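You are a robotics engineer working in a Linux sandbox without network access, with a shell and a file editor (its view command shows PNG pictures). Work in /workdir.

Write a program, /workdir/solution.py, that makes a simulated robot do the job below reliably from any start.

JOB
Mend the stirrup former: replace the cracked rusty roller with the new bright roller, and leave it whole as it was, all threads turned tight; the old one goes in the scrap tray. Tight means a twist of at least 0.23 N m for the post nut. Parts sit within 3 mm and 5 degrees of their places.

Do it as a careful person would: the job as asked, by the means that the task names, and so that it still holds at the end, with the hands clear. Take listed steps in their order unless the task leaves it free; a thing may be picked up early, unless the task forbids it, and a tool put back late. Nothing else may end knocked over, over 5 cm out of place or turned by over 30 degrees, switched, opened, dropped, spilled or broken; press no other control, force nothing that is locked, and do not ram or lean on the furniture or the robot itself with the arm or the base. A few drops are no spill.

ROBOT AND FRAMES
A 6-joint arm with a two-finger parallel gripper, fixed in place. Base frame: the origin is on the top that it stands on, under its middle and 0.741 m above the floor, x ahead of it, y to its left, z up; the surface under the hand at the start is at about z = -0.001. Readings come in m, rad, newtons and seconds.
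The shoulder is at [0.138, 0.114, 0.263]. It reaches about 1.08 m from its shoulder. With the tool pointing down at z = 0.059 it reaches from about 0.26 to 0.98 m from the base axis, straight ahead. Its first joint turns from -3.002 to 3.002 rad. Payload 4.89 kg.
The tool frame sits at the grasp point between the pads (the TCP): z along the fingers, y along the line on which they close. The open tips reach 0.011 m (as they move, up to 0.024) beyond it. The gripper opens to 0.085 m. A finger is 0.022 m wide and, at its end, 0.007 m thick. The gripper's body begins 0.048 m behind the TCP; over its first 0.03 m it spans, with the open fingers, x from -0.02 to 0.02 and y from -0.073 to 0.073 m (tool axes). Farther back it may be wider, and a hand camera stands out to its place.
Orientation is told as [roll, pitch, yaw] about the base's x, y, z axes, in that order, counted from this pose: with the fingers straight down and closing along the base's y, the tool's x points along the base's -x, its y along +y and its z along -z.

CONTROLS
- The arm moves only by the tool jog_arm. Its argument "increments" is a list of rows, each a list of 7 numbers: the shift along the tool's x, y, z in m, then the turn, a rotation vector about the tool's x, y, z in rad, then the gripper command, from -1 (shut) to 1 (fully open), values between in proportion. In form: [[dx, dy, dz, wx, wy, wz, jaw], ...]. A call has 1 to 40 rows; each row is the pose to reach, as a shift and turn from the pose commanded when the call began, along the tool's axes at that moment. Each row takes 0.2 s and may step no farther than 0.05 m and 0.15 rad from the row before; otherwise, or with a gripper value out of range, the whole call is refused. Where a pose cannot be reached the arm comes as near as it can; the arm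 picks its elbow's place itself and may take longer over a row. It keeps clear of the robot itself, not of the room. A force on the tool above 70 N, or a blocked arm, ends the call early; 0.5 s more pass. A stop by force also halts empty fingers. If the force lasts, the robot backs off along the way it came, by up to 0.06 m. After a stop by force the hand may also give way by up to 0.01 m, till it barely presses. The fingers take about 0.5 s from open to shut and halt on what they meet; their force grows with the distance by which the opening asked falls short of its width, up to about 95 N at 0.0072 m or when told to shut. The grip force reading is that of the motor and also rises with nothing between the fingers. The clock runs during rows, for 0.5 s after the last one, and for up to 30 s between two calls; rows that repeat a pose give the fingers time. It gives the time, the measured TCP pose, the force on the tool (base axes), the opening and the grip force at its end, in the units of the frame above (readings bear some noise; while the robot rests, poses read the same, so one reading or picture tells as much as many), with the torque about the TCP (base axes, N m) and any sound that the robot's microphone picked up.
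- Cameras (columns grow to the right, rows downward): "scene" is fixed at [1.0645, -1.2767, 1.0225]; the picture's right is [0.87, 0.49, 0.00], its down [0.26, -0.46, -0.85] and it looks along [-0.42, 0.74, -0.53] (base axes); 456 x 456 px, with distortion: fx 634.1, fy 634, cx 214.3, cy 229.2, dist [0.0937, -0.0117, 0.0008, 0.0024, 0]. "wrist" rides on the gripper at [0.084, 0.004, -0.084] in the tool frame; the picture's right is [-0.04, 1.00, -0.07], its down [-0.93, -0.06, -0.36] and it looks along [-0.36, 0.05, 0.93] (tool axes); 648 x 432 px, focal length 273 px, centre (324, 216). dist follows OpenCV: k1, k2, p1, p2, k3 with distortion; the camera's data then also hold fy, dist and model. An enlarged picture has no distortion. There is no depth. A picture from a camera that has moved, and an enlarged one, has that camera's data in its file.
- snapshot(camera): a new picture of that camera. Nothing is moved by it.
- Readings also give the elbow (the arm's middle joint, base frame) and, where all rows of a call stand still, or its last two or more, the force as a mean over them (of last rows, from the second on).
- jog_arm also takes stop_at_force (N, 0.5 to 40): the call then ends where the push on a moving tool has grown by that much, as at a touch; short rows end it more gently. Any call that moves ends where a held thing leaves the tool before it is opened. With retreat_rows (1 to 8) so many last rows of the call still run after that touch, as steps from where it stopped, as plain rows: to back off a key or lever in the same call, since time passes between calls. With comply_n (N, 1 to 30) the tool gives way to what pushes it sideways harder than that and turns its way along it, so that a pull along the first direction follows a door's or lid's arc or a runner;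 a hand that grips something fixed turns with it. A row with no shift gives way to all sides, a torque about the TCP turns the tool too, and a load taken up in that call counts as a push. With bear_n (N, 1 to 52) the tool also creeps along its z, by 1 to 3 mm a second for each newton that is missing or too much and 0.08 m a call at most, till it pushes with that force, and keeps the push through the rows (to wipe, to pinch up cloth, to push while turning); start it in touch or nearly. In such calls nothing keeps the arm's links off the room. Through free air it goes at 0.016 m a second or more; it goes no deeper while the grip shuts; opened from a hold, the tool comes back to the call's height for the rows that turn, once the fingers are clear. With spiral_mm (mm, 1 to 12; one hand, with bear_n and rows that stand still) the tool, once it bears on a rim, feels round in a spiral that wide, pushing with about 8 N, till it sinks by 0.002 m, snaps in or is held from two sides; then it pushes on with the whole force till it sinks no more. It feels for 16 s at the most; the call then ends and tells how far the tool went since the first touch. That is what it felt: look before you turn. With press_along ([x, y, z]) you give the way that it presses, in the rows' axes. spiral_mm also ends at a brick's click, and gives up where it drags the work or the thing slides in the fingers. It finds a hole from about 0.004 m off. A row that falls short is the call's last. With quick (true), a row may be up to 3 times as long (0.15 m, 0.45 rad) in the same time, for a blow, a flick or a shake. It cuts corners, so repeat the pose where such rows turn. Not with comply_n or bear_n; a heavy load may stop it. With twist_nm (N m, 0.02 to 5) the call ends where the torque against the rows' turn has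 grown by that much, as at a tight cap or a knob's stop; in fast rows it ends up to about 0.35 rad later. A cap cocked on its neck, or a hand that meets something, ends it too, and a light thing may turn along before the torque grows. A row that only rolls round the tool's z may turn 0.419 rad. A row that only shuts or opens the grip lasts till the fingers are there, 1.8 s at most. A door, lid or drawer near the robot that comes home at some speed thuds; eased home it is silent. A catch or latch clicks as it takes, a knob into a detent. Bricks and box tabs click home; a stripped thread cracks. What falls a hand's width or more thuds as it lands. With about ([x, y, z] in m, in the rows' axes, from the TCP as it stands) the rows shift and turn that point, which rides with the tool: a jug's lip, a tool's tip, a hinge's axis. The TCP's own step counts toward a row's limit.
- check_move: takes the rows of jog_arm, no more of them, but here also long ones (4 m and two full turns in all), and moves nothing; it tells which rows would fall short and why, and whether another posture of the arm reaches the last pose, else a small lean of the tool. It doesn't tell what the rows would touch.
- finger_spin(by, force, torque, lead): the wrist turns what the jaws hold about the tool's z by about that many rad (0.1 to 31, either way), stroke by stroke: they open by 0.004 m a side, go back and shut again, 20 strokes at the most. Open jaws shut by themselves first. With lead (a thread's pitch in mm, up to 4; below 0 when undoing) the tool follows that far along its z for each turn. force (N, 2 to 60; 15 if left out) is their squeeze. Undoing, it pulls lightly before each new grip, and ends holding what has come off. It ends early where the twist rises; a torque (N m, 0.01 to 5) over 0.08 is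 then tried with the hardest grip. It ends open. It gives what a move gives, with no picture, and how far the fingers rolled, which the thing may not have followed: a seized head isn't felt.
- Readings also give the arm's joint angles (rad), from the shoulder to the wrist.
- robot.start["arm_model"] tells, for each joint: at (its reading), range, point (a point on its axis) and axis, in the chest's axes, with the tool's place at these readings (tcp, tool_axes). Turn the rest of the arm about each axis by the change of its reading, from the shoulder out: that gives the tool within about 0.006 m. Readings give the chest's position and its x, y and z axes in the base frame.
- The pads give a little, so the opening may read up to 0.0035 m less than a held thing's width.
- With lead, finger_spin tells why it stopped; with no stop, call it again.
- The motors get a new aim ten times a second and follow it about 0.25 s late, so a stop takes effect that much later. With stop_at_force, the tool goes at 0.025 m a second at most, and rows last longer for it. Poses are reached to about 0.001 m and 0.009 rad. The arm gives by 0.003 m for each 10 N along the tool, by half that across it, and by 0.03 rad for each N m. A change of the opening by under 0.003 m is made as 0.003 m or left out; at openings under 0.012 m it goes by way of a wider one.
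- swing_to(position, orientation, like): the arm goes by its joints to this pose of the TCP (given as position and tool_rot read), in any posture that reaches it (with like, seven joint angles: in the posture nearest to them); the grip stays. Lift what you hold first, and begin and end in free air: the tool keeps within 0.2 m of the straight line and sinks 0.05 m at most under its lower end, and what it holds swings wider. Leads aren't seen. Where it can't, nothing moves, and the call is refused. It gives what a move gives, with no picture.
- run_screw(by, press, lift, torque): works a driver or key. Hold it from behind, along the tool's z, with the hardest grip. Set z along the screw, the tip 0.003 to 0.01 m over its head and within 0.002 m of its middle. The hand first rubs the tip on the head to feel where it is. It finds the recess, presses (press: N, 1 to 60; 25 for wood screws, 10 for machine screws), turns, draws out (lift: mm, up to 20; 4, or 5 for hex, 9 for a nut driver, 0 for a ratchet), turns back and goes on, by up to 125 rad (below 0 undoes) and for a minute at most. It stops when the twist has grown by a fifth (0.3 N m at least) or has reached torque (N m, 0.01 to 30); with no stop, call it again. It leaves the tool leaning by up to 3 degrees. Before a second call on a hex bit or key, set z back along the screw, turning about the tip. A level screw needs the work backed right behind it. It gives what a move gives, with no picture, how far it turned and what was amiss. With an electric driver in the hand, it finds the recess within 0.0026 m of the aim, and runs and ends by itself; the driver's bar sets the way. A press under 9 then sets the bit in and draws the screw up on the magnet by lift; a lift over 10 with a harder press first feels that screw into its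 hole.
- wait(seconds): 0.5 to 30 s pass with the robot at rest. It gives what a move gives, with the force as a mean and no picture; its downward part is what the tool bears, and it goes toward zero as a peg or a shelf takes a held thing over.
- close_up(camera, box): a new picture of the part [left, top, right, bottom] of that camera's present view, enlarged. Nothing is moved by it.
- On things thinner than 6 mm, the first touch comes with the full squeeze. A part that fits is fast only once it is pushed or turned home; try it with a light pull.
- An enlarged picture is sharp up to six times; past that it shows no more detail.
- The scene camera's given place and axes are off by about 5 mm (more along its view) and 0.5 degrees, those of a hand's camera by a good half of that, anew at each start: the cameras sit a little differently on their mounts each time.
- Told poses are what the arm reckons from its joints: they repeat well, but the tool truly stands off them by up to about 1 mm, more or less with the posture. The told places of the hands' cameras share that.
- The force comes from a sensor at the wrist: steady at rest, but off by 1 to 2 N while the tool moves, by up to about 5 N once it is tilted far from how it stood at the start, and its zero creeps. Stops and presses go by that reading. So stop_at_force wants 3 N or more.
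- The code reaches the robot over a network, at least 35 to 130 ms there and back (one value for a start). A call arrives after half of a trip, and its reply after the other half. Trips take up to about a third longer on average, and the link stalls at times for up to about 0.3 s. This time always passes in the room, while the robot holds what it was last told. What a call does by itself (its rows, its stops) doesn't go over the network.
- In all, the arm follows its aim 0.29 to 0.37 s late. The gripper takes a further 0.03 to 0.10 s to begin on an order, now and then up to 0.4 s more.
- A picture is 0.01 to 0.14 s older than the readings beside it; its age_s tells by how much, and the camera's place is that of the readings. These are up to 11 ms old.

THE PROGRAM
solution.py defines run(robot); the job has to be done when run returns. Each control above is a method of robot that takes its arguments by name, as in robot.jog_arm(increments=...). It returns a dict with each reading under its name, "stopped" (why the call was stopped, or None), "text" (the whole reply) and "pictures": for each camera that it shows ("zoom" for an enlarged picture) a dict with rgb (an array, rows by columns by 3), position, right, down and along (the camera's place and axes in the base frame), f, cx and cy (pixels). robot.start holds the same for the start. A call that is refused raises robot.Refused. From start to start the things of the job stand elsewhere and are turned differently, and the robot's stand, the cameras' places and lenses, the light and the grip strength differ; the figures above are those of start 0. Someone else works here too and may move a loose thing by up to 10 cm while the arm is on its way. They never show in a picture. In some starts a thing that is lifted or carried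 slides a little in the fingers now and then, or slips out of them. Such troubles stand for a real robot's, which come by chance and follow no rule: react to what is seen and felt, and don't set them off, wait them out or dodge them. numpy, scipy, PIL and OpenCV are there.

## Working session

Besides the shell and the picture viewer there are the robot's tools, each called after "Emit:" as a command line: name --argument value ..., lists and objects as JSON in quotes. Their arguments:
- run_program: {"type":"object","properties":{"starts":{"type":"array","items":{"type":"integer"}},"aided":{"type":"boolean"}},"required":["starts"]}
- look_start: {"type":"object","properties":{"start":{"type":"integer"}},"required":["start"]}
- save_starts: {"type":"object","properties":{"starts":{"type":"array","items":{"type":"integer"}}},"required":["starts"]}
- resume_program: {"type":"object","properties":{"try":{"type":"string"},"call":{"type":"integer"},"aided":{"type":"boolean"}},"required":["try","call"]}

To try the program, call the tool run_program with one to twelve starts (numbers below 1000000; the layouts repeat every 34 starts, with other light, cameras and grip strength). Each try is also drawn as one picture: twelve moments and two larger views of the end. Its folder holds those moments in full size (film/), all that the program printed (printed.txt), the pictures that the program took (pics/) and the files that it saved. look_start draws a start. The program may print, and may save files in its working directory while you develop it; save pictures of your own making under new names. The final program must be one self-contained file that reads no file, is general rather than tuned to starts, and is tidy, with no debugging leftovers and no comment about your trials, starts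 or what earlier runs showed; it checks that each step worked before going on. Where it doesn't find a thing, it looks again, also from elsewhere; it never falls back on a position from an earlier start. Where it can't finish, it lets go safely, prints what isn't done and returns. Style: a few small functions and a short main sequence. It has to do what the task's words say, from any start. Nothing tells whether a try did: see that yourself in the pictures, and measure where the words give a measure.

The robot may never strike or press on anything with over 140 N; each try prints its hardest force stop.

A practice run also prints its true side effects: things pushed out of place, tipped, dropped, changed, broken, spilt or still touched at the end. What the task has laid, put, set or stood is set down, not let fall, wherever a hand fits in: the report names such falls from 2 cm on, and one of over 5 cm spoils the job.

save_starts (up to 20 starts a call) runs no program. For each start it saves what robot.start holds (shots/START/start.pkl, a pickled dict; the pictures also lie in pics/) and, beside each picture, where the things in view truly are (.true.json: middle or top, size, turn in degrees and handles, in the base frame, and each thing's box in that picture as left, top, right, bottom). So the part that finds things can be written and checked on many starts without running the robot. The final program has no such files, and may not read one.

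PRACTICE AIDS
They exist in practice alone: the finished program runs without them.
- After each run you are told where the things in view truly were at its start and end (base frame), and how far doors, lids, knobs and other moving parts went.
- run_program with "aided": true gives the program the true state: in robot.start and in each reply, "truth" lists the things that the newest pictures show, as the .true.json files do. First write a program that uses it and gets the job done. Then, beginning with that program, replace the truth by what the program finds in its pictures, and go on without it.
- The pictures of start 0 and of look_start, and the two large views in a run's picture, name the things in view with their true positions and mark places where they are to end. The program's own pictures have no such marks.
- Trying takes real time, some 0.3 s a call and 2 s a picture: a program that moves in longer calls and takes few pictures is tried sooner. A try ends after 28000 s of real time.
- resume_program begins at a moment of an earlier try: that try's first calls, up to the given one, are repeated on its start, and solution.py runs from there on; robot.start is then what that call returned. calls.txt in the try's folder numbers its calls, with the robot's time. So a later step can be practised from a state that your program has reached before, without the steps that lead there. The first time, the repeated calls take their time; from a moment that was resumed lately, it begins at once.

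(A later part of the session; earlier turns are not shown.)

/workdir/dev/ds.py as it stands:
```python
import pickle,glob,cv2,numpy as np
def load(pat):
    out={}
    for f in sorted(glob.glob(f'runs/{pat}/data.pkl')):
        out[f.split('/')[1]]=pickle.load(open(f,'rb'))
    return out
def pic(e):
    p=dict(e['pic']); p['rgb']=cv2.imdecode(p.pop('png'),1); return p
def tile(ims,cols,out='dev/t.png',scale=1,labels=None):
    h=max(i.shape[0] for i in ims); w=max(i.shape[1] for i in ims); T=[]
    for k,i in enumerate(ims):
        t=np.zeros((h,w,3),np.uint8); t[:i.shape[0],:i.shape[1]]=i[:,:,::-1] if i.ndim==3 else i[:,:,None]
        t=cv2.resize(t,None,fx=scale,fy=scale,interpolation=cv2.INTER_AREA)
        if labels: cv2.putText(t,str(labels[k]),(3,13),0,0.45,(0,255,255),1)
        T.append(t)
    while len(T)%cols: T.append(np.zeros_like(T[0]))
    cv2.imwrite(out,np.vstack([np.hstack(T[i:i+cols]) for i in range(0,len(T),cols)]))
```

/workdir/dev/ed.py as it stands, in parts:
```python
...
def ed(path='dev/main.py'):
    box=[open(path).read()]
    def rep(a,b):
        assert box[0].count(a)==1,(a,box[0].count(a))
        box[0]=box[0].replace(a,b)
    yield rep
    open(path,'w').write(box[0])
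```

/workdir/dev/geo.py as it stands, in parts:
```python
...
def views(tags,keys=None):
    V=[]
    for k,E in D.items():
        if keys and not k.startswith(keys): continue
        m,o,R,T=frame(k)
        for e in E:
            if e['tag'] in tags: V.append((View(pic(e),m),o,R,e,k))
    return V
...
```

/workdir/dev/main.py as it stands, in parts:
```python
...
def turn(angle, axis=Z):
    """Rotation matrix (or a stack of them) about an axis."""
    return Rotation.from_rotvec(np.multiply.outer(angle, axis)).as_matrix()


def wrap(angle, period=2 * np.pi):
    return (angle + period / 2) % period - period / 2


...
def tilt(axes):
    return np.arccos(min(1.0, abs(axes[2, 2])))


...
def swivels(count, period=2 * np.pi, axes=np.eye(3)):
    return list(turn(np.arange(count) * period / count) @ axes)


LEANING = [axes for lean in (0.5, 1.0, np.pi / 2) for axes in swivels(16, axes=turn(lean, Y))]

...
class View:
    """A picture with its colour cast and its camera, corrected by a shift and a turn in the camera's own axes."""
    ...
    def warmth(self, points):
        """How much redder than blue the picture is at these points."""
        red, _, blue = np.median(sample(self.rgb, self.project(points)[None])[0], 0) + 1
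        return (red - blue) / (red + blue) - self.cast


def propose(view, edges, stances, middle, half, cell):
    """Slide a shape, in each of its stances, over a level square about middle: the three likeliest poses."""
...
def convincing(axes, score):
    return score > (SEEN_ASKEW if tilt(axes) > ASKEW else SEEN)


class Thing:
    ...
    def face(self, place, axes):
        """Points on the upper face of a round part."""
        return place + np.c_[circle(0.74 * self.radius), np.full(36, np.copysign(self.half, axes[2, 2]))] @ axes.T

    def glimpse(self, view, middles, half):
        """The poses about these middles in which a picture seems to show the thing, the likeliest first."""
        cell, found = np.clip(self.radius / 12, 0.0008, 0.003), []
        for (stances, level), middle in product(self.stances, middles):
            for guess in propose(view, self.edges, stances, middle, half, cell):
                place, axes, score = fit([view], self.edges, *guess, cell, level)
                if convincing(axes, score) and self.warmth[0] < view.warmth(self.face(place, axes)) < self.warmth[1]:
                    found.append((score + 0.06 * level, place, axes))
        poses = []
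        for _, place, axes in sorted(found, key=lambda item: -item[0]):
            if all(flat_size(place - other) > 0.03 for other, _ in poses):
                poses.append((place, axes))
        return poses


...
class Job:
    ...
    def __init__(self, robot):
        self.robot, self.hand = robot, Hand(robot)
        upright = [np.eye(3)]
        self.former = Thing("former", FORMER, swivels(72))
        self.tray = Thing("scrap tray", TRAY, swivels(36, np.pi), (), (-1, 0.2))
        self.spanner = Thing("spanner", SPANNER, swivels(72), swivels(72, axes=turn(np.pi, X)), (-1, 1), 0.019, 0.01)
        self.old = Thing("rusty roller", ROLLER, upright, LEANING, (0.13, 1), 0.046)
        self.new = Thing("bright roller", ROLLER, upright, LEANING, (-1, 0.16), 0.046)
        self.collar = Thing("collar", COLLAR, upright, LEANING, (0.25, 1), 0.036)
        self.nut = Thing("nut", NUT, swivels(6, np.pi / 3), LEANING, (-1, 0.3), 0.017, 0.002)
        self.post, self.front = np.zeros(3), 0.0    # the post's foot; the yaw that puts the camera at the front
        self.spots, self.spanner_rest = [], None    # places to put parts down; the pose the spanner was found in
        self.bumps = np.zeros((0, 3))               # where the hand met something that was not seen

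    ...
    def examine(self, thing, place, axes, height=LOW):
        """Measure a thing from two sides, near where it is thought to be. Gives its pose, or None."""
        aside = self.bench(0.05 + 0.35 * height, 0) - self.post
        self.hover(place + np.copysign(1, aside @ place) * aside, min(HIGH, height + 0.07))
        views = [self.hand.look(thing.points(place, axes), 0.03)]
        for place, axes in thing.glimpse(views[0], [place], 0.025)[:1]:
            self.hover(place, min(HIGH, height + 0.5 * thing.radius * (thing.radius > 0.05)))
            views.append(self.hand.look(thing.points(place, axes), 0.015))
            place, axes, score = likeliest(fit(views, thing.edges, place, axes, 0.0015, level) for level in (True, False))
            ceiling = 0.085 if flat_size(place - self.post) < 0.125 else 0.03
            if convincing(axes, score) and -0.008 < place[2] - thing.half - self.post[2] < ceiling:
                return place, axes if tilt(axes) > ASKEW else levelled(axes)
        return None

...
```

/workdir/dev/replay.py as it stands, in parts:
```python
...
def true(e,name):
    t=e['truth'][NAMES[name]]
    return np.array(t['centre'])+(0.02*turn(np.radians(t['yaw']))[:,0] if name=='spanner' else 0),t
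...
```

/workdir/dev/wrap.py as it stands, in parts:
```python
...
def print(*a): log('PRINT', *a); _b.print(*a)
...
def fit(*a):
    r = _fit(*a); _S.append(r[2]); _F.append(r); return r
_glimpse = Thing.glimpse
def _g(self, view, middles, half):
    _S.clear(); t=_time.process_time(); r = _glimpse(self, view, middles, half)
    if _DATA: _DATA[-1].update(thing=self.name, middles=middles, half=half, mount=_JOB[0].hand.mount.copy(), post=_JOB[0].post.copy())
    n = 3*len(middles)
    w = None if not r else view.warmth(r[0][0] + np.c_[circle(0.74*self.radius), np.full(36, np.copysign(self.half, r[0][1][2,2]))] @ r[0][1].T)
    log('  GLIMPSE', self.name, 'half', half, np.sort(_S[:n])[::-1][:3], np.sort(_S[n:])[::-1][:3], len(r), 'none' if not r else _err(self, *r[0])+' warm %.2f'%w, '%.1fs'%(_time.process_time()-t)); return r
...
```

```bash
cd /workdir && cat dev/ed.py dev/build.py dev/wrap.py dev/sum.py dev/expB.py
```

```text
"""tiny helper: with ed() as rep: rep(old,new)"""
from contextlib import contextmanager
@contextmanager
def ed(path='dev/main.py'):
    box=[open(path).read()]
    def rep(a,b):
        assert box[0].count(a)==1,(a,box[0].count(a))
        box[0]=box[0].replace(a,b)
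    yield rep
    open(path,'w').write(box[0])
"""python3 dev/build.py main wrap [exp] [RUN:CALL]  -> solution.py ; RUN:CALL embeds the job state saved there as _BLOB"""
import sys,re,pickle,base64
src=''
for f in sys.argv[1:]:
    if ':' in f:
        r,n=f.split(':'); src+='\n_BLOB = %r\n'%base64.b64encode(pickle.load(open(f'runs/{r}/states.pkl','rb'))[int(n)])
    else: src+=open('dev/'+f+'.py').read()
open('solution.py','w').write(src)


# ---- development logging ----
import pickle as _pk, time as _time, builtins as _b
_LOG = open('log.txt', 'w'); _DATA = []; TRUTH = {}
np.set_printoptions(precision=2, suppress=True, linewidth=200)
def log(*a): _b.print(*a, file=_LOG, flush=True)
def print(*a): log('PRINT', *a); _b.print(*a)
_NAMES = {'nut':'post nut','collar':'brass collar','rusty roller':'cracked rusty roller','bright roller':'bright roller','scrap tray':'scrap tray','spanner':'combination spanner'}
def _err(thing, place, axes):
    t = TRUTH.get(_NAMES.get(thing.name))
    if not t: return 'at %s tilt %.1f' % (place*1e3, np.degrees(tilt(axes)))
    c = np.array(t['centre']) + (0.02*turn(np.radians(t['yaw']))[:,0] if thing.name=='spanner' else 0)
    return 'err %s tilt %.1f (true %s)' % ((place-c)*1e3, np.degrees(tilt(axes)), t['tilt'])
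_fit = fit; _S = []; _F = []
def fit(*a):
    r = _fit(*a); _S.append(r[2]); _F.append(r); return r
_glimpse = Thing.glimpse
def _g(self, view, middles, half):
    _S.clear(); t=_time.process_time(); r = _glimpse(self, view, middles, half)
    if _DATA: _DATA[-1].update(thing=self.name, middles=middles, half=half, mount=_JOB[0].hand.mount.copy(), post=_JOB[0].post.copy())
    n = 3*len(middles)
    w = None if not r else view.warmth(r[0][0] + np.c_[circle(0.74*self.radius), np.full(36, np.copysign(self.half, r[0][1][2,2]))] @ r[0][1].T)
    log('  GLIMPSE', self.name, 'half', half, np.sort(_S[:n])[::-1][:3], np.sort(_S[n:])[::-1][:3], len(r), 'none' if not r else _err(self, *r[0])+' warm %.2f'%w, '%.1fs'%(_time.process_time()-t)); return r
Thing.glimpse = _g
_JOB = []
def _trace(name):
    f = getattr(Job, name)
    def g(self, *a, **k):
        _JOB[:] = [self]; _S.clear(); _F.clear()
        if name not in ('examine',): log('>', name, *[getattr(x, 'name', x) for x in a[:1]])
        try: r = f(self, *a, **k)
        finally:
            if name == 'check_hold' and _F: log('  HELD', self.hand.load.name, self.hand.hold[0]*1e3, 'fit', (_F[-1][0]-self.hand.at) @ self.hand.axes*1e3, 'score %.2f' % _S[-1], _err(self.hand.load, self.hand.held()[0], _F[-1][1]))
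            if name == 'use_spanner': log('  JAW', [(round(s, 2), round(np.degrees(tilt(x)), 1)) for p, x, s in _F[-2:]])
        if name == 'examine': log('  EXAMINE', a[0].name, 'high' if len(a) > 3 else 'low', bool(r), 'score %.2f' % max(_S[-2:]), _err(a[0], *likeliest(_F[-2:])[:2]))
        if name == 'find_former': log('  FORMER', np.array(_S), self.post*1e3)
        if name == 'gauge_height': log('  CAL', self.hand.mount*1e3, _err(self.nut, self.nut.place, self.nut.axes), 'post', self.post*1e3, 'cast %.2f' % self.hand.cast)
        if name == 'twist_nut': log('  TWIST', a, r, self.hand.width)
        return r
    setattr(Job, name, g)
for _n in 'find_former calibrate gauge_height examine search survey straddle check_hold put unscrew twist_nut use_spanner loosen_nut stow_spanner park scrap fit_on screw_on'.split():
    if hasattr(Job, _n): _trace(_n)
_STATES = {}
_persist = Job.persist
def _p(self, step, tries=6):
    if tries == 6:
        st = {k: (dict(place=v.place, axes=v.axes) if isinstance(v, Thing) else v) for k, v in vars(self).items() if k not in ('robot', 'hand')}
        st['spots'] = np.array(st['spots'])[:3000]
        first = self.hand.first; pic = dict(first[0].picture); pic['rgb'] = pic['rgb'].shape
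        st['hand'] = dict(opening=self.hand.opening, mount=self.hand.mount, first=(pic, first[1], first[2]))
        _STATES[self.robot.n] = _pk.dumps(st); log('STATE', self.robot.n)
        _pk.dump(_STATES, open('states.pkl', 'wb'))
    return _persist(self, step, tries)
Job.persist = _p
def _restore(robot, blob):
    import base64
    st = _pk.loads(base64.b64decode(blob)); h = st.pop('hand')
    pic = h['first'][0]; pic['rgb'] = np.zeros(pic['rgb'], np.uint8)
    robot.start = dict(robot.wait(seconds=0.5), pictures=dict(wrist=pic))
    job = Job(robot)
    job.hand.first, job.hand.opening, job.hand.mount = (View(pic), *h['first'][1:]), h['opening'], h['mount']
    for k, v in st.items():
        if isinstance(v, dict): vars(getattr(job, k)).update(v)
        else: setattr(job, k, v)
    _JOB[:] = [job]
    return job
def _truth(robot, *names):
    robot.snapshot(camera='wrist'); robot.snapshot(camera='scene')
    for n in names: t = TRUTH[_NAMES[n]]; print('TRUE', n, np.round((np.array(t['centre']) - _JOB[0].post)*1e3, 1), 'yaw', t['yaw'], 'tilt', t['tilt'])
class _Spy:
    def __init__(s, robot):
        s._r, s.start, s.Refused, s.n, s.last = robot, robot.start, robot.Refused, 0, robot.start
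        for t in robot.start.get('truth', []): TRUTH[t['name']] = t
    def __getattr__(s, name):
        def call(**kw):
            r = getattr(s._r, name)(**kw); s.n += 1
            k = {a: (b if a != 'increments' else '%d rows %s' % (len(b), np.round(b[-1], 4).tolist())) for a, b in kw.items()}
            for t in r.get('truth', []): TRUTH[t['name']] = t
            if 'position' in r: s.last = r
            if name in ('snapshot', 'close_up'):
                for cam, p in r['pictures'].items():
                    p = dict(p); p['png'] = cv2.imencode('.jpg', p.pop('rgb'), [cv2.IMWRITE_JPEG_QUALITY, 98, cv2.IMWRITE_JPEG_SAMPLING_FACTOR, cv2.IMWRITE_JPEG_SAMPLING_FACTOR_444])[1]
                    _DATA.append(dict(tag=str(s.n), cam=cam, pic=p, truth=dict(TRUTH), pos=s.last['position'], rot=s.last['tool_rot'], width=s.last['width']))
                log(s.n, name, k, r.get('position'))
            else:
                log(s.n, name, *k.values(), '-> t', r.get('time_s'), 'p', r.get('position'), 'r', r.get('tool_rot'), 'F', r.get('ft_force'), 'T', r.get('torque'), 'w', r.get('width'), 'g', r.get('finger_force'), (r.get('stopped') or '')[:200])
                known = ('time_s','position','tool_rot','ft_force','torque','width','finger_force','joint angles','elbow','chest','joints allow','truth','mean force','stopped','stops so far')
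                for l in r['text'].split('\n'):
                    if not l.startswith(known): log('     |', l[:300])
            return r
        return call
_run = run
def run(robot):
    try: _run(_Spy(robot))
    finally: _pk.dump(_DATA, open('data.pkl', 'wb'))
"""compact summary of logged runs: python3 dev/sum.py PATTERN"""
import sys,glob,re,numpy as np
for f in sorted(glob.glob(f'runs/{sys.argv[1]}/log.txt')):
    L=open(f).read().split('\n'); sc={}; false=[]; er=[]
    for l in L:
        m=re.match(r'  EXAMINE (.*) (low|high) (True|False) score (\S+) err \[(.*?)\] tilt (\S+)',l)
        if m:
            e=np.array(m[5].split(),float)
            if np.linalg.norm(e)<12: 
                sc.setdefault(m[1],[]).append(float(m[4]))
                if m[2]=='low' and m[1] not in('scrap tray','spanner'): er.append(np.r_[np.hypot(*e[:2]),e[2],float(m[6])])
            elif m[3]=='True': false.append((m[1],m[2],m[4]))
    er=np.array(er)
    print('==',f.split('/')[1],'min scores',{k[:6]:min(v) for k,v in sc.items()},'xy<=%.1f z %.1f..%.1f tilt<=%.1f'%(er[:,0].max(),er[:,1].min(),er[:,1].max(),er[:,2].max()) if len(er) else '','false',false)
    for l in L:
        if 'HELD nut' in l or 'Setback' in l or 'Gave' in l or 'out of reach' in l or 'JAW' in l or 'sound' in l or ' 10 4 ->' in l: print('   ',l[:150] if ' 10 4 ->' not in l else l[:4]+l[l.find(' g '):][:170])

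# harness: open the jaws once in mid-carry for each (thing, destination)
_follow = Hand.follow; _DONE = set(); _RNG = None
def _f(self, poses, **o):
    global _RNG
    if _RNG is None: _RNG = np.random.default_rng(int(abs(self.at[0]) * 1e5))
    if self.load and not o and len(poses) > 3 and flat_size(poses[-1] - self.pose) > 0.08:
        key = (self.load.name, flat_size(poses[-1][:3] - _JOB[0].post) < 0.02)
        if key not in _DONE and _RNG.random() < 0.8:
            _DONE.add(key); k = _RNG.integers(0, len(poses)); real = self.robot
            class R:
                def jog_arm(s, increments):
                    for r in increments[k:k + 2]: r[6] = (self.width + 0.012) / 0.0425 - 1
                    return real.jog_arm(increments=increments + [increments[-1][:6] + [-1]] * 4)
            log('DROP', key, k, len(poses)); self.robot = R()
            try: return _follow(self, poses[:36])
            finally: self.robot = real
    return _follow(self, poses, **o)
Hand.follow = _f
```

```bash
cd /workdir && grep -nE "DROP|GLIMPSE|EXAMINE|Setback|> search" runs/025_start3/log.txt | sed -n '20,140p' | cut -c1-170
```

```text
142:  EXAMINE collar low True score 0.48 err [ 1.44 -1.03  1.69] tilt 0.0 (true 0)
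150:DROP ('collar', np.False_) 0 5
152:PRINT Setback: the collar slipped out of the fingers.
158:  GLIMPSE collar half 0.025 [0.17 0.09 0.06] [0.44 0.42 0.4 ] 2 err [108.04 -14.57  -5.96] tilt 64.7 (true 0) warm 0.46 0.4s
162:  EXAMINE collar low False score 0.26 err [111.31 -18.78   0.97] tilt 63.6 (true 0)
163:> search collar
167:  GLIMPSE collar half 0.1 [0.48 0.47 0.46] [0.63 0.63 0.63] 1 err [ 75.75 -64.04 -31.26] tilt 0.0 (true 0) warm 0.51 1.3s
170:  GLIMPSE collar half 0.025 [0.28 0.19 0.18] [0.49 0.42 0.31] 2 err [ 84.72 -42.   -50.14] tilt 83.0 (true 0) warm 0.48 0.3s
174:  EXAMINE collar high False score 0.31 err [ 85.2  -49.27 -50.46] tilt 82.7 (true 0)
178:  GLIMPSE collar half 0.1 [0.65 0.65 0.65] [0.66 0.65 0.58] 2 err [ 0.13  0.08 -0.46] tilt 0.0 (true 0) warm 0.36 1.2s
181:  GLIMPSE collar half 0.025 [0.61 0.2  0.2 ] [0.6  0.45 0.29] 1 err [ 1.28 -0.11  0.14] tilt 0.0 (true 0) warm 0.46 0.3s
185:  EXAMINE collar high True score 0.60 err [ 1.06  0.22 -0.63] tilt 0.0 (true 0)
189:  GLIMPSE collar half 0.025 [0.6  0.59 0.21] [0.59 0.38 0.35] 1 err [0.59 0.24 0.12] tilt 0.0 (true 0) warm 0.48 0.4s
193:  EXAMINE collar low True score 0.53 err [0.42 0.32 0.19] tilt 0.0 (true 0)
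209:  GLIMPSE collar half 0.025 [0.69 0.64 0.22] [0.68 0.38 0.28] 1 err [ 1.48 -0.53  0.11] tilt 0.0 (true 0) warm 0.47 0.4s
213:  EXAMINE collar low True score 0.58 err [ 0.88 -0.05 -0.99] tilt 0.0 (true 0)
219:  GLIMPSE scrap tray half 0.025 [0.64 0.41 0.32] [] 1 err [-1.32  0.05 -2.76] tilt 0.0 (true 0) warm -0.08 0.2s
223:  EXAMINE scrap tray low True score 0.64 err [-1.    0.45 -1.03] tilt 0.8 (true 0)
227:  GLIMPSE rusty roller half 0.025 [0.56 0.24 0.15] [0.54 0.54 0.39] 1 err [ 1.19 -0.98  1.08] tilt 0.0 (true 0) warm 0.27 0.4s
231:  EXAMINE rusty roller low True score 0.39 err [ 0.59 -0.41 -0.08] tilt 0.0 (true 0)
239:DROP ('rusty roller', np.False_) 3 12
241:PRINT Setback: the rusty roller slipped out of the fingers.
247:  GLIMPSE scrap tray half 0.025 [0.63 0.63 0.37] [] 1 err [-1.4  -0.25 -3.2 ] tilt 0.0 (true 0) warm -0.06 0.2s
251:  EXAMINE scrap tray low True score 0.59 err [-1.    0.61 -1.46] tilt 0.0 (true 0)
255:  GLIMPSE rusty roller half 0.025 [0.11 0.09 0.08] [0.27 0.26 0.24] 0 none 0.4s
256:  EXAMINE rusty roller low False score 0.27 err [-82.18 198.92  20.3 ] tilt 63.8 (true 90)
257:> search rusty roller
261:  GLIMPSE rusty roller half 0.1 [0.22 0.22 0.21] [0.45 0.43 0.42] 1 err [-71.5  125.01  22.72] tilt 79.0 (true 90) warm 0.18 1.4s
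264:  GLIMPSE rusty roller half 0.025 [0.16 0.13 0.12] [0.44 0.42 0.36] 2 err [-40.19  93.85  46.72] tilt 66.0 (true 90) warm 0.16 0.5s
268:  EXAMINE rusty roller high False score 0.04 err [-39.9   93.44  47.69] tilt 66.0 (true 90)
272:  GLIMPSE rusty roller half 0.1 [0.14 0.12 0.12] [0.35 0.33 0.33] 1 err [  7.49 248.54 -16.14] tilt 63.1 (true 90) warm 0.15 1.5s
275:  GLIMPSE rusty roller half 0.025 [0.11 0.1  0.09] [0.32 0.25 0.24] 0 none 0.5s
276:  EXAMINE rusty roller high False score 0.25 err [  4.35 246.45  -3.76] tilt 75.6 (true 90)
279:  GLIMPSE rusty roller half 0.1 [0.29 0.2  0.19] [0.45 0.44 0.43] 1 err [-230.26  144.69   13.05] tilt 80.5 (true 90) warm 0.19 1.4s
282:  GLIMPSE rusty roller half 0.025 [0.17 0.16 0.15] [0.31 0.29 0.18] 0 none 0.4s
283:  EXAMINE rusty roller high False score 0.29 err [-240.83  148.65   -8.27] tilt 64.2 (true 90)
286:  GLIMPSE rusty roller half 0.1 [0.56 0.55 0.54] [0.71 0.57 0.56] 1 err [-108.12  -56.36  -38.77] tilt 73.9 (true 90) warm 0.43 1.5s
289:  GLIMPSE rusty roller half 0.025 [0.17 0.16 0.13] [0.58 0.42 0.22] 0 none 0.4s
290:  EXAMINE rusty roller high False score 0.42 err [-143.74  -41.79  -24.83] tilt 78.2 (true 90)
293:  GLIMPSE rusty roller half 0.1 [0.25 0.25 0.24] [0.6  0.59 0.58] 2 err [-181.76  -57.69   -7.49] tilt 88.7 (true 90) warm 0.43 1.4s
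297:  GLIMPSE rusty roller half 0.025 [0.2  0.18 0.14] [0.48 0.25 0.22] 1 err [-185.06  -43.21  -25.94] tilt 79.7 (true 90) warm 0.35 0.5s
301:  EXAMINE rusty roller high False score 0.41 err [-184.4   -47.94  -20.41] tilt 77.2 (true 90)
305:  GLIMPSE rusty roller half 0.025 [0.15 0.14 0.12] [0.35 0.31 0.26] 0 none 0.5s
306:  EXAMINE rusty roller high False score 0.31 err [-180.96   23.44   67.91] tilt 89.0 (true 90)
309:  GLIMPSE rusty roller half 0.1 [0.27 0.27 0.27] [0.48 0.35 0.33] 1 err [ 0.36 -0.1  -0.65] tilt 89.8 (true 90) warm 0.42 1.5s
312:  GLIMPSE rusty roller half 0.025 [0.21 0.2  0.19] [0.33 0.25 0.21] 0 none 0.5s
313:  EXAMINE rusty roller high False score 0.25 err [-1.77 -9.6  -4.49] tilt 20.7 (true 90)
316:  GLIMPSE rusty roller half 0.1 [0.25 0.25 0.25] [0.66 0.66 0.5 ] 0 none 1.6s
320:  GLIMPSE rusty roller half 0.1 [0.41 0.28 0.28] [0.74 0.72 0.37] 3 err [-104.74  -47.95  -29.79] tilt 75.9 (true 90) warm 0.47 1.4s
323:  GLIMPSE rusty roller half 0.025 [0.17 0.16 0.14] [0.6  0.4  0.19] 0 none 0.4s
324:  EXAMINE rusty roller high False score 0.40 err [-76.84 -35.79 -55.02] tilt 82.4 (true 90)
327:  GLIMPSE rusty roller half 0.025 [0.38 0.36 0.36] [0.52 0.45 0.41] 1 err [  -5.95 -153.6  -140.42] tilt 0.7 (true 90) warm 0.38 0.5s
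331:  EXAMINE rusty roller high False score 0.09 err [  -9.07 -146.4  -160.99] tilt 3.5 (true 90)
335:  GLIMPSE rusty roller half 0.1 [0.21 0.21 0.2 ] [0.43 0.38 0.36] 0 none 1.4s
339:  GLIMPSE rusty roller half 0.1 [0.27 0.27 0.27] [0.59 0.44 0.43] 2 err [-180.59  -52.24   -0.15] tilt 89.1 (true 90) warm 0.32 1.5s
342:  GLIMPSE rusty roller half 0.025 [0.2  0.17 0.16] [0.29 0.23 0.18] 0 none 0.4s
343:  EXAMINE rusty roller high False score 0.29 err [-186.68  -57.42   -1.96] tilt 71.2 (true 90)
346:  GLIMPSE rusty roller half 0.025 [0.2  0.2  0.19] [0.41 0.27 0.24] 1 err [-171.53 -215.96  -19.4 ] tilt 73.6 (true 90) warm 0.45 0.5s
350:  EXAMINE rusty roller high False score 0.25 err [-173.89 -215.79  -27.74] tilt 79.0 (true 90)
354:  GLIMPSE rusty roller half 0.1 [0.44 0.39 0.39] [0.44 0.42 0.39] 2 err [ -34.7  -196.38 -130.16] tilt 0.0 (true 90) warm 0.51 1.5s
357:  GLIMPSE rusty roller half 0.025 [0.14 0.13 0.07] [0.25 0.2  0.15] 0 none 0.4s
358:  EXAMINE rusty roller high False score 0.20 err [ -39.05 -160.28 -151.06] tilt 89.5 (true 90)
361:  GLIMPSE rusty roller half 0.025 [0.39 0.39 0.39] [0.47 0.46 0.45] 1 err [  -6.64 -162.77 -102.59] tilt 26.2 (true 90) warm 0.38 0.4s
365:  EXAMINE rusty roller high False score 0.08 err [  -4.55 -166.48  -83.36] tilt 26.2 (true 90)
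369:  GLIMPSE rusty roller half 0.1 [0.13 0.11 0.11] [0.39 0.39 0.39] 0 none 1.3s
373:  GLIMPSE rusty roller half 0.1 [0.22 0.22 0.2 ] [0.43 0.42 0.42] 2 err [-505.2   -71.26  -53.5 ] tilt 82.3 (true 90) warm 0.31 1.5s
376:  GLIMPSE rusty roller half 0.025 [0.11 0.1  0.08] [0.38 0.18 0.16] 0 none 0.4s
377:  EXAMINE rusty roller high False score 0.38 err [-527.44  -87.06  -39.98] tilt 80.1 (true 90)
380:  GLIMPSE rusty roller half 0.025 [0.15 0.13 0.12] [0.34 0.31 0.26] 0 none 0.5s
381:  EXAMINE rusty roller high False score 0.34 err [-395.82  -41.34   80.89] tilt 74.1 (true 90)
384:  GLIMPSE rusty roller half 0.1 [0.15 0.15 0.12] [0.39 0.38 0.38] 1 err [ 263.53 -215.69   58.17] tilt 85.4 (true 90) warm 0.15 1.4s
387:  GLIMPSE rusty roller half 0.025 [0.05 0.05 0.03] [0.35 0.34 0.32] 0 none 0.5s
388:  EXAMINE rusty roller high False score 0.35 err [ 271.98 -220.24   61.43] tilt 80.3 (true 90)
389:PRINT Setback: the rusty roller was not found.
394:  GLIMPSE scrap tray half 0.025 [0.64 0.64 0.37] [] 1 err [-1.6  -0.25 -2.81] tilt 0.0 (true 0) warm -0.08 0.2s
398:  EXAMINE scrap tray low True score 0.63 err [-1.19  0.22 -1.21] tilt 1.1 (true 0)
402:  GLIMPSE rusty roller half 0.025 [0.09 0.08 0.07] [0.23 0.23 0.12] 0 none 0.4s
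403:  EXAMINE rusty roller low False score 0.23 err [-82.9  190.16  20.64] tilt 64.5 (true 90)
404:> search rusty roller
408:  GLIMPSE rusty roller half 0.1 [0.19 0.19 0.19] [0.42 0.42 0.42] 2 err [-108.98  114.97  -46.82] tilt 82.0 (true 90) warm 0.21 1.3s
411:  GLIMPSE rusty roller half 0.025 [0.14 0.11 0.11] [0.45 0.41 0.38] 2 err [-89.13 130.1  -42.11] tilt 65.1 (true 90) warm 0.27 0.4s
415:  EXAMINE rusty roller high False score 0.15 err [-87.98 124.61 -39.12] tilt 86.0 (true 90)
419:  GLIMPSE rusty roller half 0.025 [0.15 0.12 0.12] [0.46 0.44 0.21] 1 err [-40.67  94.63  45.62] tilt 66.3 (true 90) warm 0.15 0.4s
423:  EXAMINE rusty roller high False score 0.06 err [-40.07  92.14  51.5 ] tilt 66.3 (true 90)
427:  GLIMPSE rusty roller half 0.1 [0.14 0.14 0.13] [0.36 0.36 0.33] 1 err [  6.8  233.68 -20.01] tilt 62.8 (true 90) warm 0.17 1.4s
430:  GLIMPSE rusty roller half 0.025 [0.1  0.1  0.09] [0.31 0.27 0.23] 0 none 0.4s
431:  EXAMINE rusty roller high False score 0.31 err [  2.73 217.04   2.39] tilt 75.7 (true 90)
434:  GLIMPSE rusty roller half 0.1 [0.26 0.2  0.2 ] [0.46 0.46 0.44] 1 err [-227.5   146.22   25.28] tilt 82.8 (true 90) warm 0.20 1.4s
437:  GLIMPSE rusty roller half 0.025 [0.17 0.11 0.11] [0.36 0.35 0.34] 1 err [-225.88  153.26    6.91] tilt 64.4 (true 90) warm 0.15 0.5s
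441:  EXAMINE rusty roller high False score 0.14 err [-226.68  155.02    3.24] tilt 64.4 (true 90)
445:  GLIMPSE rusty roller half 0.1 [0.56 0.56 0.56] [0.72 0.58 0.58] 1 err [-108.37  -56.19  -39.57] tilt 73.8 (true 90) warm 0.42 1.7s
448:  GLIMPSE rusty roller half 0.025 [0.16 0.16 0.11] [0.58 0.35 0.21] 1 err [-134.16  -41.24  -23.96] tilt 77.4 (true 90) warm 0.49 0.5s
452:  EXAMINE rusty roller high False score 0.26 err [-132.87  -43.46  -18.93] tilt 80.3 (true 90)
456:  GLIMPSE rusty roller half 0.1 [0.24 0.24 0.23] [0.57 0.57 0.55] 1 err [-181.66  -57.28   -7.18] tilt 89.4 (true 90) warm 0.45 1.4s
459:  GLIMPSE rusty roller half 0.025 [0.2  0.17 0.17] [0.48 0.33 0.22] 1 err [-189.82  -27.43  -40.  ] tilt 76.8 (true 90) warm 0.28 0.5s
463:  EXAMINE rusty roller high False score 0.29 err [-186.56  -32.23  -29.06] tilt 80.3 (true 90)
467:  GLIMPSE rusty roller half 0.1 [0.27 0.27 0.27] [0.5  0.35 0.35] 1 err [ 0.16 -0.14 -0.66] tilt 90.0 (true 90) warm 0.42 1.5s
470:  GLIMPSE rusty roller half 0.025 [0.2  0.19 0.18] [0.36 0.25 0.2 ] 1 err [  3.14 -14.35  22.71] tilt 78.6 (true 90) warm 0.20 0.5s
474:  EXAMINE rusty roller high False score 0.22 err [  4.96 -17.4   32.29] tilt 78.6 (true 90)
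478:  GLIMPSE rusty roller half 0.1 [0.25 0.24 0.24] [0.65 0.65 0.51] 0 none 1.6s
481:  GLIMPSE rusty roller half 0.1 [0.44 0.32 0.32] [0.73 0.38 0.38] 2 err [-104.44  -48.17  -29.17] tilt 75.7 (true 90) warm 0.46 1.5s
484:  GLIMPSE rusty roller half 0.025 [0.18 0.12 0.12] [0.6  0.22 0.17] 0 none 0.5s
485:  EXAMINE rusty roller high False score 0.22 err [-116.51  -40.57  -41.86] tilt 35.6 (true 90)
488:  GLIMPSE rusty roller half 0.025 [0.38 0.37 0.37] [0.46 0.46 0.42] 1 err [  -6.12 -162.53 -108.23] tilt 20.3 (true 90) warm 0.37 0.6s
492:  EXAMINE rusty roller high False score 0.02 err [  -6.92 -160.78 -113.68] tilt 20.3 (true 90)
496:  GLIMPSE rusty roller half 0.1 [0.23 0.22 0.21] [0.39 0.39 0.37] 0 none 1.5s
500:  GLIMPSE rusty roller half 0.1 [0.29 0.29 0.29] [0.57 0.45 0.45] 2 err [-180.79  -52.18   -0.42] tilt 88.9 (true 90) warm 0.34 1.5s
503:  GLIMPSE rusty roller half 0.025 [0.19 0.17 0.17] [0.28 0.22 0.2 ] 0 none 0.5s
504:  EXAMINE rusty roller high False score 0.28 err [-188.68  -48.84  -18.09] tilt 68.2 (true 90)
507:  GLIMPSE rusty roller half 0.025 [0.21 0.2  0.2 ] [0.44 0.34 0.25] 1 err [-180.98 -204.67  -55.69] tilt 73.4 (true 90) warm 0.45 0.5s
511:  EXAMINE rusty roller high False score 0.14 err [-178.51 -207.82  -46.31] tilt 73.5 (true 90)
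515:  GLIMPSE rusty roller half 0.1 [0.44 0.38 0.38] [0.45 0.43 0.38] 3 err [ -36.8  -196.35 -133.31] tilt 0.0 (true 90) warm 0.51 1.5s
518:  GLIMPSE rusty roller half 0.025 [0.15 0.15 0.07] [0.2  0.19 0.17] 0 none 0.4s
519:  EXAMINE rusty roller high False score 0.19 err [ -39.94 -156.12 -161.9 ] tilt 88.8 (true 90)
522:  GLIMPSE rusty roller half 0.025 [0.38 0.38 0.38] [0.47 0.46 0.45] 1 err [  -5.15 -161.82 -102.4 ] tilt 26.4 (true 90) warm 0.35 0.5s
526:  EXAMINE rusty roller high False score 0.07 err [  -4.19 -166.18  -80.59] tilt 33.3 (true 90)
530:  GLIMPSE rusty roller half 0.1 [0.13 0.12 0.11] [0.4  0.39 0.39] 0 none 1.5s
533:  GLIMPSE rusty roller half 0.1 [0.23 0.2  0.2 ] [0.45 0.41 0.41] 1 err [-501.23  -76.27  -57.67] tilt 82.6 (true 90) warm 0.23 1.6s
537:  GLIMPSE rusty roller half 0.025 [0.09 0.08 0.08] [0.36 0.12 0.09] 0 none 0.4s
538:  EXAMINE rusty roller high False score 0.36 err [-507.02  -61.25  -47.54] tilt 78.5 (true 90)
541:  GLIMPSE rusty roller half 0.1 [0.13 0.13 0.12] [0.4  0.4  0.39] 1 err [ 263.06 -210.25   56.45] tilt 84.5 (true 90) warm 0.15 1.5s
```

```bash
cd /workdir && sed -n '307,313p;465,474p' runs/025_start3/log.txt | cut -c1-140; cat dev/t_a.py dev/show.py; grep -nE "GLIMPSE|EXAMINE|Setback|> search" runs/025_start3/log.txt | sed -n '141,200p' | grep -E "tilt (8|9)[0-9.]+ \(true 90\)" | grep -E "err \[ ?-?[0-9]\.[0-9]+ +-?[0-9]\." | cut -c1-170
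```

```text
205 jog_arm 8 rows [0.2643, -0.1757, 0.0002, -0.0, -0.001, 0.0001, -0.6706] -> t 468.3 p [0.5898, -0.4041, 0.3261] r [-0.005, 0.0, -3.065] F
206 close_up {'camera': 'wrist', 'box': [218, 76, 465, 240]} None
  GLIMPSE rusty roller half 0.1 [0.27 0.27 0.27] [0.48 0.35 0.33] 1 err [ 0.36 -0.1  -0.65] tilt 89.8 (true 90) warm 0.42 1.5s
207 jog_arm 6 rows [-0.1034, 0.1914, 0.0, 0.0, 0.0, -0.0003, -0.6706] -> t 472.7 p [0.5022, -0.6025, 0.3246] r [-0.009, 0.0, -3.065] F [0.1,
208 close_up {'camera': 'wrist', 'box': [169, 123, 281, 198]} None
  GLIMPSE rusty roller half 0.025 [0.21 0.2  0.19] [0.33 0.25 0.21] 0 none 0.5s
  EXAMINE rusty roller high False score 0.25 err [-1.77 -9.6  -4.49] tilt 20.7 (true 90)
310 jog_arm 8 rows [0.2953, -0.0457, 0.0001, 0.0, 0.0, -0.0006, -0.6706] -> t 609.5 p [0.5902, -0.4022, 0.3264] r [-0.009, -0.004, -3.065] F
311 close_up {'camera': 'wrist', 'box': [220, 75, 467, 240]} None
  GLIMPSE rusty roller half 0.1 [0.27 0.27 0.27] [0.5  0.35 0.35] 1 err [ 0.16 -0.14 -0.66] tilt 90.0 (true 90) warm 0.42 1.5s
312 jog_arm 6 rows [-0.1037, 0.1918, 0.0001, -0.0, 0.0008, -0.0003, -0.6706] -> t 612.9 p [0.5017, -0.6019, 0.3239] r [-0.011, 0.0, -3.065] 
313 close_up {'camera': 'wrist', 'box': [169, 123, 282, 198]} None
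  GLIMPSE rusty roller half 0.025 [0.2  0.19 0.18] [0.36 0.25 0.2 ] 1 err [  3.14 -14.35  22.71] tilt 78.6 (true 90) warm 0.20 0.5s
314 jog_arm 4 rows [0.0018, -0.1441, 0.0, 0.0, 0.0, -0.0003, -0.6706] -> t 615.0 p [0.4919, -0.4584, 0.3253] r [-0.005, 0.0, -3.065] F [0.1,
315 jog_arm 1 rows [0.0, -0.0, 0.0201, 0.0, 0.0, 0.0, -0.6706] -> t 615.9 p [0.4918, -0.4585, 0.3057] r [-0.009, 0.0, -3.065] F [0.4, -0.9, 
316 close_up {'camera': 'wrist', 'box': [288, 133, 396, 205]} None
  EXAMINE rusty roller high False score 0.22 err [  4.96 -17.4   32.29] tilt 78.6 (true 90)
import sys; sys.path.insert(0,'dev')
from replay import *
def draw(v,edges,place,axes,im=None,col=(0,255,0)):
    im=v.rgb.copy() if im is None else im
    sh=edges[exposure(edges,(v.eye-place)@axes)>0]
    for u in v.project(place+sh[:,:3]@axes.T): cv2.circle(im,tuple(np.round(u*16).astype(int)),12,col,-1,cv2.LINE_AA,4)
    return im
if __name__=='__main__':
    E={e['tag']:e for e in list(load(sys.argv[1]).values())[0]}
    e,n=E[sys.argv[2]],E[sys.argv[3]]
    th=TH[e['thing']]; v=View(pic(e),e['mount']); w=View(pic(n),e['mount']); r=th.glimpse(v,e['middles'],e['half']); c,t=true(e,th.name)
    p,a,s=fit([v,w],th.edges,*r[0],0.0015); print(s,(p-c)*1e3)
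    p2,a2,s2=fit([w],th.edges,p,a,0.0005); print(s2,(p2-c)*1e3,np.degrees(tilt(a2)))
    f=np.linalg.norm(w.field(0),axis=2)
    tile([draw(v,th.edges,p,a),draw(w,th.edges,p,a),draw(w,th.edges,p2,a2),(np.clip(f,0,1)*255).astype(np.uint8)],2)
"""python3 dev/show.py RUN tag tag ... : tile logged pictures"""
import sys; sys.path.insert(0,'dev')
from ds import *
E=list(load(sys.argv[1]).values())[0]
tags=sys.argv[2:]
ims=[pic(e)['rgb'] for t in tags for e in E if e['tag']==t]
tile(ims,2 if len(ims)<=4 else 3,labels=tags,scale=1 if len(ims)<=4 else 0.7)
618:  GLIMPSE rusty roller half 0.1 [0.26 0.26 0.26] [0.48 0.48 0.34] 1 err [1.42 0.23 1.43] tilt 89.9 (true 90) warm 0.43 1.5s
621:  GLIMPSE rusty roller half 0.025 [0.21 0.2  0.17] [0.43 0.21 0.2 ] 1 err [ 1.71 -2.17  3.45] tilt 89.8 (true 90) warm 0.36 0.4s
625:  EXAMINE rusty roller high True score 0.42 err [ 0.5  -0.31 -0.54] tilt 89.8 (true 90)
629:  GLIMPSE rusty roller half 0.025 [0.22 0.2  0.2 ] [0.5  0.24 0.21] 1 err [ 1.08 -1.07  1.64] tilt 89.8 (true 90) warm 0.38 0.4s
633:  EXAMINE rusty roller low True score 0.48 err [ 0.47 -0.46  0.61] tilt 89.8 (true 90)
```

```bash
cd /workdir && cat > /tmp/e1.py <<'EOF'
import sys; sys.path.insert(0,'dev')
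from ed import ed
with ed() as rep:
    rep('''LEANING = [axes for lean in (0.5, 1.0, np.pi / 2) for axes in swivels(16, axes=turn(lean, Y))]''',
        '''LEANING = swivels(16, axes=turn(0.5, Y)) + swivels(16, axes=turn(1.0, Y)) + swivels(24, np.pi, turn(np.pi / 2, Y))''')
    rep('''    def glimpse(self, view, middles, half):
        """The poses about these middles in which a picture seems to show the thing, the likeliest first."""
        cell, found = np.clip(self.radius / 12, 0.0008, 0.003), []
        for (stances, level), middle in product(self.stances, middles):
            for guess in propose(view, self.edges, stances, middle, half, cell):
                place, axes, score = fit([view], self.edges, *guess, cell, level)
                if convincing(axes, score) and self.warmth[0] < view.warmth(self.face(place, axes)) < self.warmth[1]:
                    found.append((score + 0.06 * level, place, axes))
''','''    def glimpse(self, view, middles, half, hunches=()):
        """The poses about these middles in which a picture seems to show the thing, the likeliest first."""
        cell, found = np.clip(self.radius / 12, 0.0008, 0.003), []
        guesses = [(guess, level) for (stances, level), middle in product(self.stances, middles)
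                   for guess in propose(view, self.edges, stances, middle, half, cell)]
        for guess, level in guesses + [(hunch, False) for hunch in hunches]:
            place, axes, score = fit([view], self.edges, *guess, cell, level)
            if convincing(axes, score) and self.warmth[0] < view.warmth(self.face(place, axes)) < self.warmth[1]:
                found.append((score + 0.06 * level, place, axes))
''')
    rep('thing.glimpse(views[0], [place], 0.025)[:1]','thing.glimpse(views[0], [place], 0.025, [(place, axes)])[:1]')
    rep('(), (-1, 0.2))','(), (-1, 0.25))')
    rep('(0.13, 1), 0.046','(0.14, 1), 0.046')
    rep('(-1, 0.16), 0.046','(-1, 0.2), 0.046')
with ed('dev/wrap.py') as rep:
    rep('def _g(self, view, middles, half):','def _g(self, view, middles, half, hunches=()):')
    rep('r = _glimpse(self, view, middles, half)','r = _glimpse(self, view, middles, half, hunches)')
    rep("half=half, mount=","half=half, hunches=hunches, cast=view.cast, mount=")
EOF
python3 /tmp/e1.py && cat dev/replay.py | head -40 && cat > /tmp/t1.py <<'EOF'
import sys; sys.path.insert(0,'dev')
from replay import *
E={e['tag']:e for e in list(load('025_start3').values())[0]}
for a,b in (('206','208'),('311','313')):
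    e,n=E[a],E[b]; th=TH[e['thing']]
    r=th.glimpse(View(pic(e),e['mount']),e['middles'],e['half']); c,t=true(e,th.name)
    print([( (p-c).round(4),round(np.degrees(tilt(x)))) for p,x in r])
    w=View(pic(n),e['mount'])
    for h in ([],[r[0]]):
        q=th.glimpse(w,[r[0][0]],0.025,h); print('  ',len(h),[( (p-c).round(4),round(np.degrees(tilt(x))),round(fit([w],th.edges,p,x,0.0005)[2],2)) for p,x in q])
    print('   direct',fit([w],th.edges,*r[0],0.002)[2])
EOF
python3 /tmp/t1.py; python3 dev/show.py 025_start3 208 313
```

```text
"""Replay the glimpses of logged runs: python3 dev/replay.py PATTERN [thing]"""
import sys,time; sys.path.insert(0,'dev')
from ds import *
import main as M
from main import *
np.set_printoptions(precision=2,suppress=True,linewidth=200)
NAMES = {'nut':'post nut','collar':'brass collar','rusty roller':'cracked rusty roller','bright roller':'bright roller','scrap tray':'scrap tray','spanner':'combination spanner'}
class R:
    start=pickle.load(open('shots/0/start.pkl','rb'))
job=Job(R); TH={t.name:t for t in vars(job).values() if isinstance(t,Thing)}
def true(e,name):
    t=e['truth'][NAMES[name]]
    return np.array(t['centre'])+(0.02*turn(np.radians(t['yaw']))[:,0] if name=='spanner' else 0),t
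if __name__=='__main__':
  S=[]; f0=M.fit
  def f(*a):
    r=f0(*a); S.append(r); return r
  M.fit=f
  for k,E in load(sys.argv[1]).items():
    for e in E:
        if 'thing' not in e or (len(sys.argv)>2 and e['thing']!=sys.argv[2]): continue
        th=TH[e['thing']]; S.clear(); v=View(pic(e),e['mount']); r=th.glimpse(v,e['middles'],e['half']); c,t=true(e,th.name)
        S.sort(key=lambda r:-r[2])
        print(k,e['tag'].rjust(3),th.name.ljust(13),e['half'],'in' if np.abs(c-e['middles'][0])[:2].max()<e['half'] else '--',' | '.join('%.2f d%3.0f z%3.0f t%2.0f'%(s,flat_size(p-c)*1e3,(p-c)[2]*1e3,np.degrees(tilt(a))) for p,a,s in S[:3]))
[(array([ 0., -0., -0.]), 90)]
   0 [(array([ 0., -0.,  0.]), 90, np.float64(0.47))]
   1 [(array([ 0., -0.,  0.]), 90, np.float64(0.47))]
   direct 0.4583118877301196
[(array([-0., -0., -0.]), 90)]
   0 [(array([ 0., -0.,  0.]), 90, np.float64(0.46))]
   1 [(array([ 0., -0.,  0.]), 90, np.float64(0.46))]
   direct 0.4547241265473522
```

View /workdir/dev/t.png

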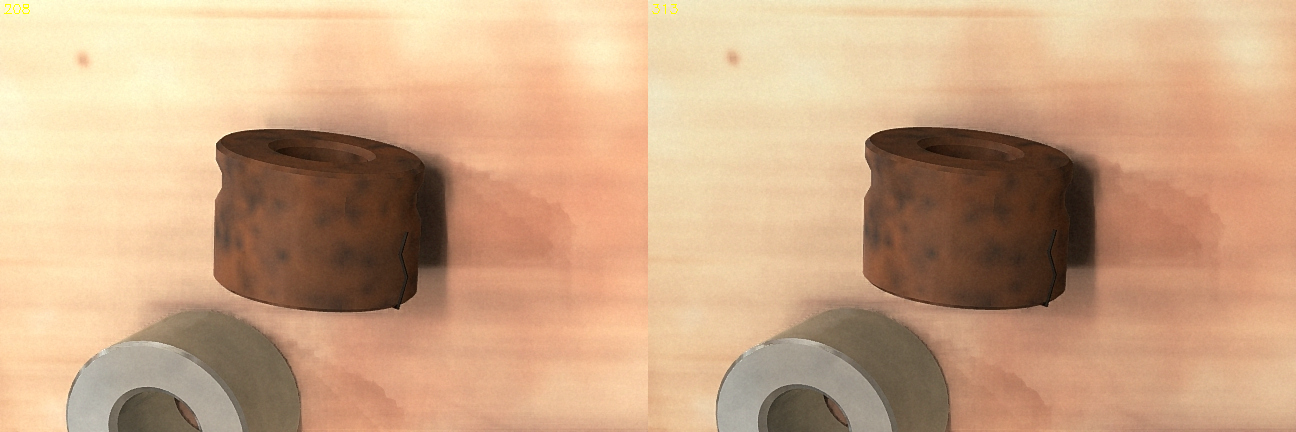

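```bash
cd /workdir && cat > /tmp/e2.py <<'EOF'
import sys; sys.path.insert(0,'dev')
from ed import ed
with ed() as rep:
    rep('''    def glimpse(self, view, middles, half, hunches=()):
        """The poses about these middles in which a picture seems to show the thing, the likeliest first."""
        cell, found = np.clip(self.radius / 12, 0.0008, 0.003), []
        guesses = [(guess, level) for (stances, level), middle in product(self.stances, middles)
                   for guess in propose(view, self.edges, stances, middle, half, cell)]
        for guess, level in guesses + [(hunch, False) for hunch in hunches]:
            place, axes, score = fit([view], self.edges, *guess, cell, level)
            if convincing(axes, score) and self.warmth[0] < view.warmth(self.face(place, axes)) < self.warmth[1]:
                found.append((score + 0.06 * level, place, axes))
''','''    def glimpse(self, view, middles, half):
        """The poses about these middles in which a picture seems to show the thing, the likeliest first."""
        cell, found = np.clip(self.radius / 12, 0.0008, 0.003), []
        for (stances, level), middle in product(self.stances, middles):
            for guess in propose(view, self.edges, stances, middle, half, cell):
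                place, axes, score = fit([view], self.edges, *guess, cell, level)
                if convincing(axes, score) and self.warmth[0] < view.warmth(self.face(place, axes)) < self.warmth[1]:
                    found.append((score + 0.06 * level, place, axes))
''')
    rep('thing.glimpse(views[0], [place], 0.025, [(place, axes)])[:1]','thing.glimpse(views[0], [place], 0.025)[:1]')
with ed('dev/wrap.py') as rep:
    rep('def _g(self, view, middles, half, hunches=()):','def _g(self, view, middles, half):')
    rep('r = _glimpse(self, view, middles, half, hunches)','r = _glimpse(self, view, middles, half)')
    rep("hunches=hunches, ","")
EOF
python3 /tmp/e2.py && python3 dev/build.py main wrap && python3 -c "import ast;ast.parse(open('solution.py').read())" && echo ok
```

```text
ok
```

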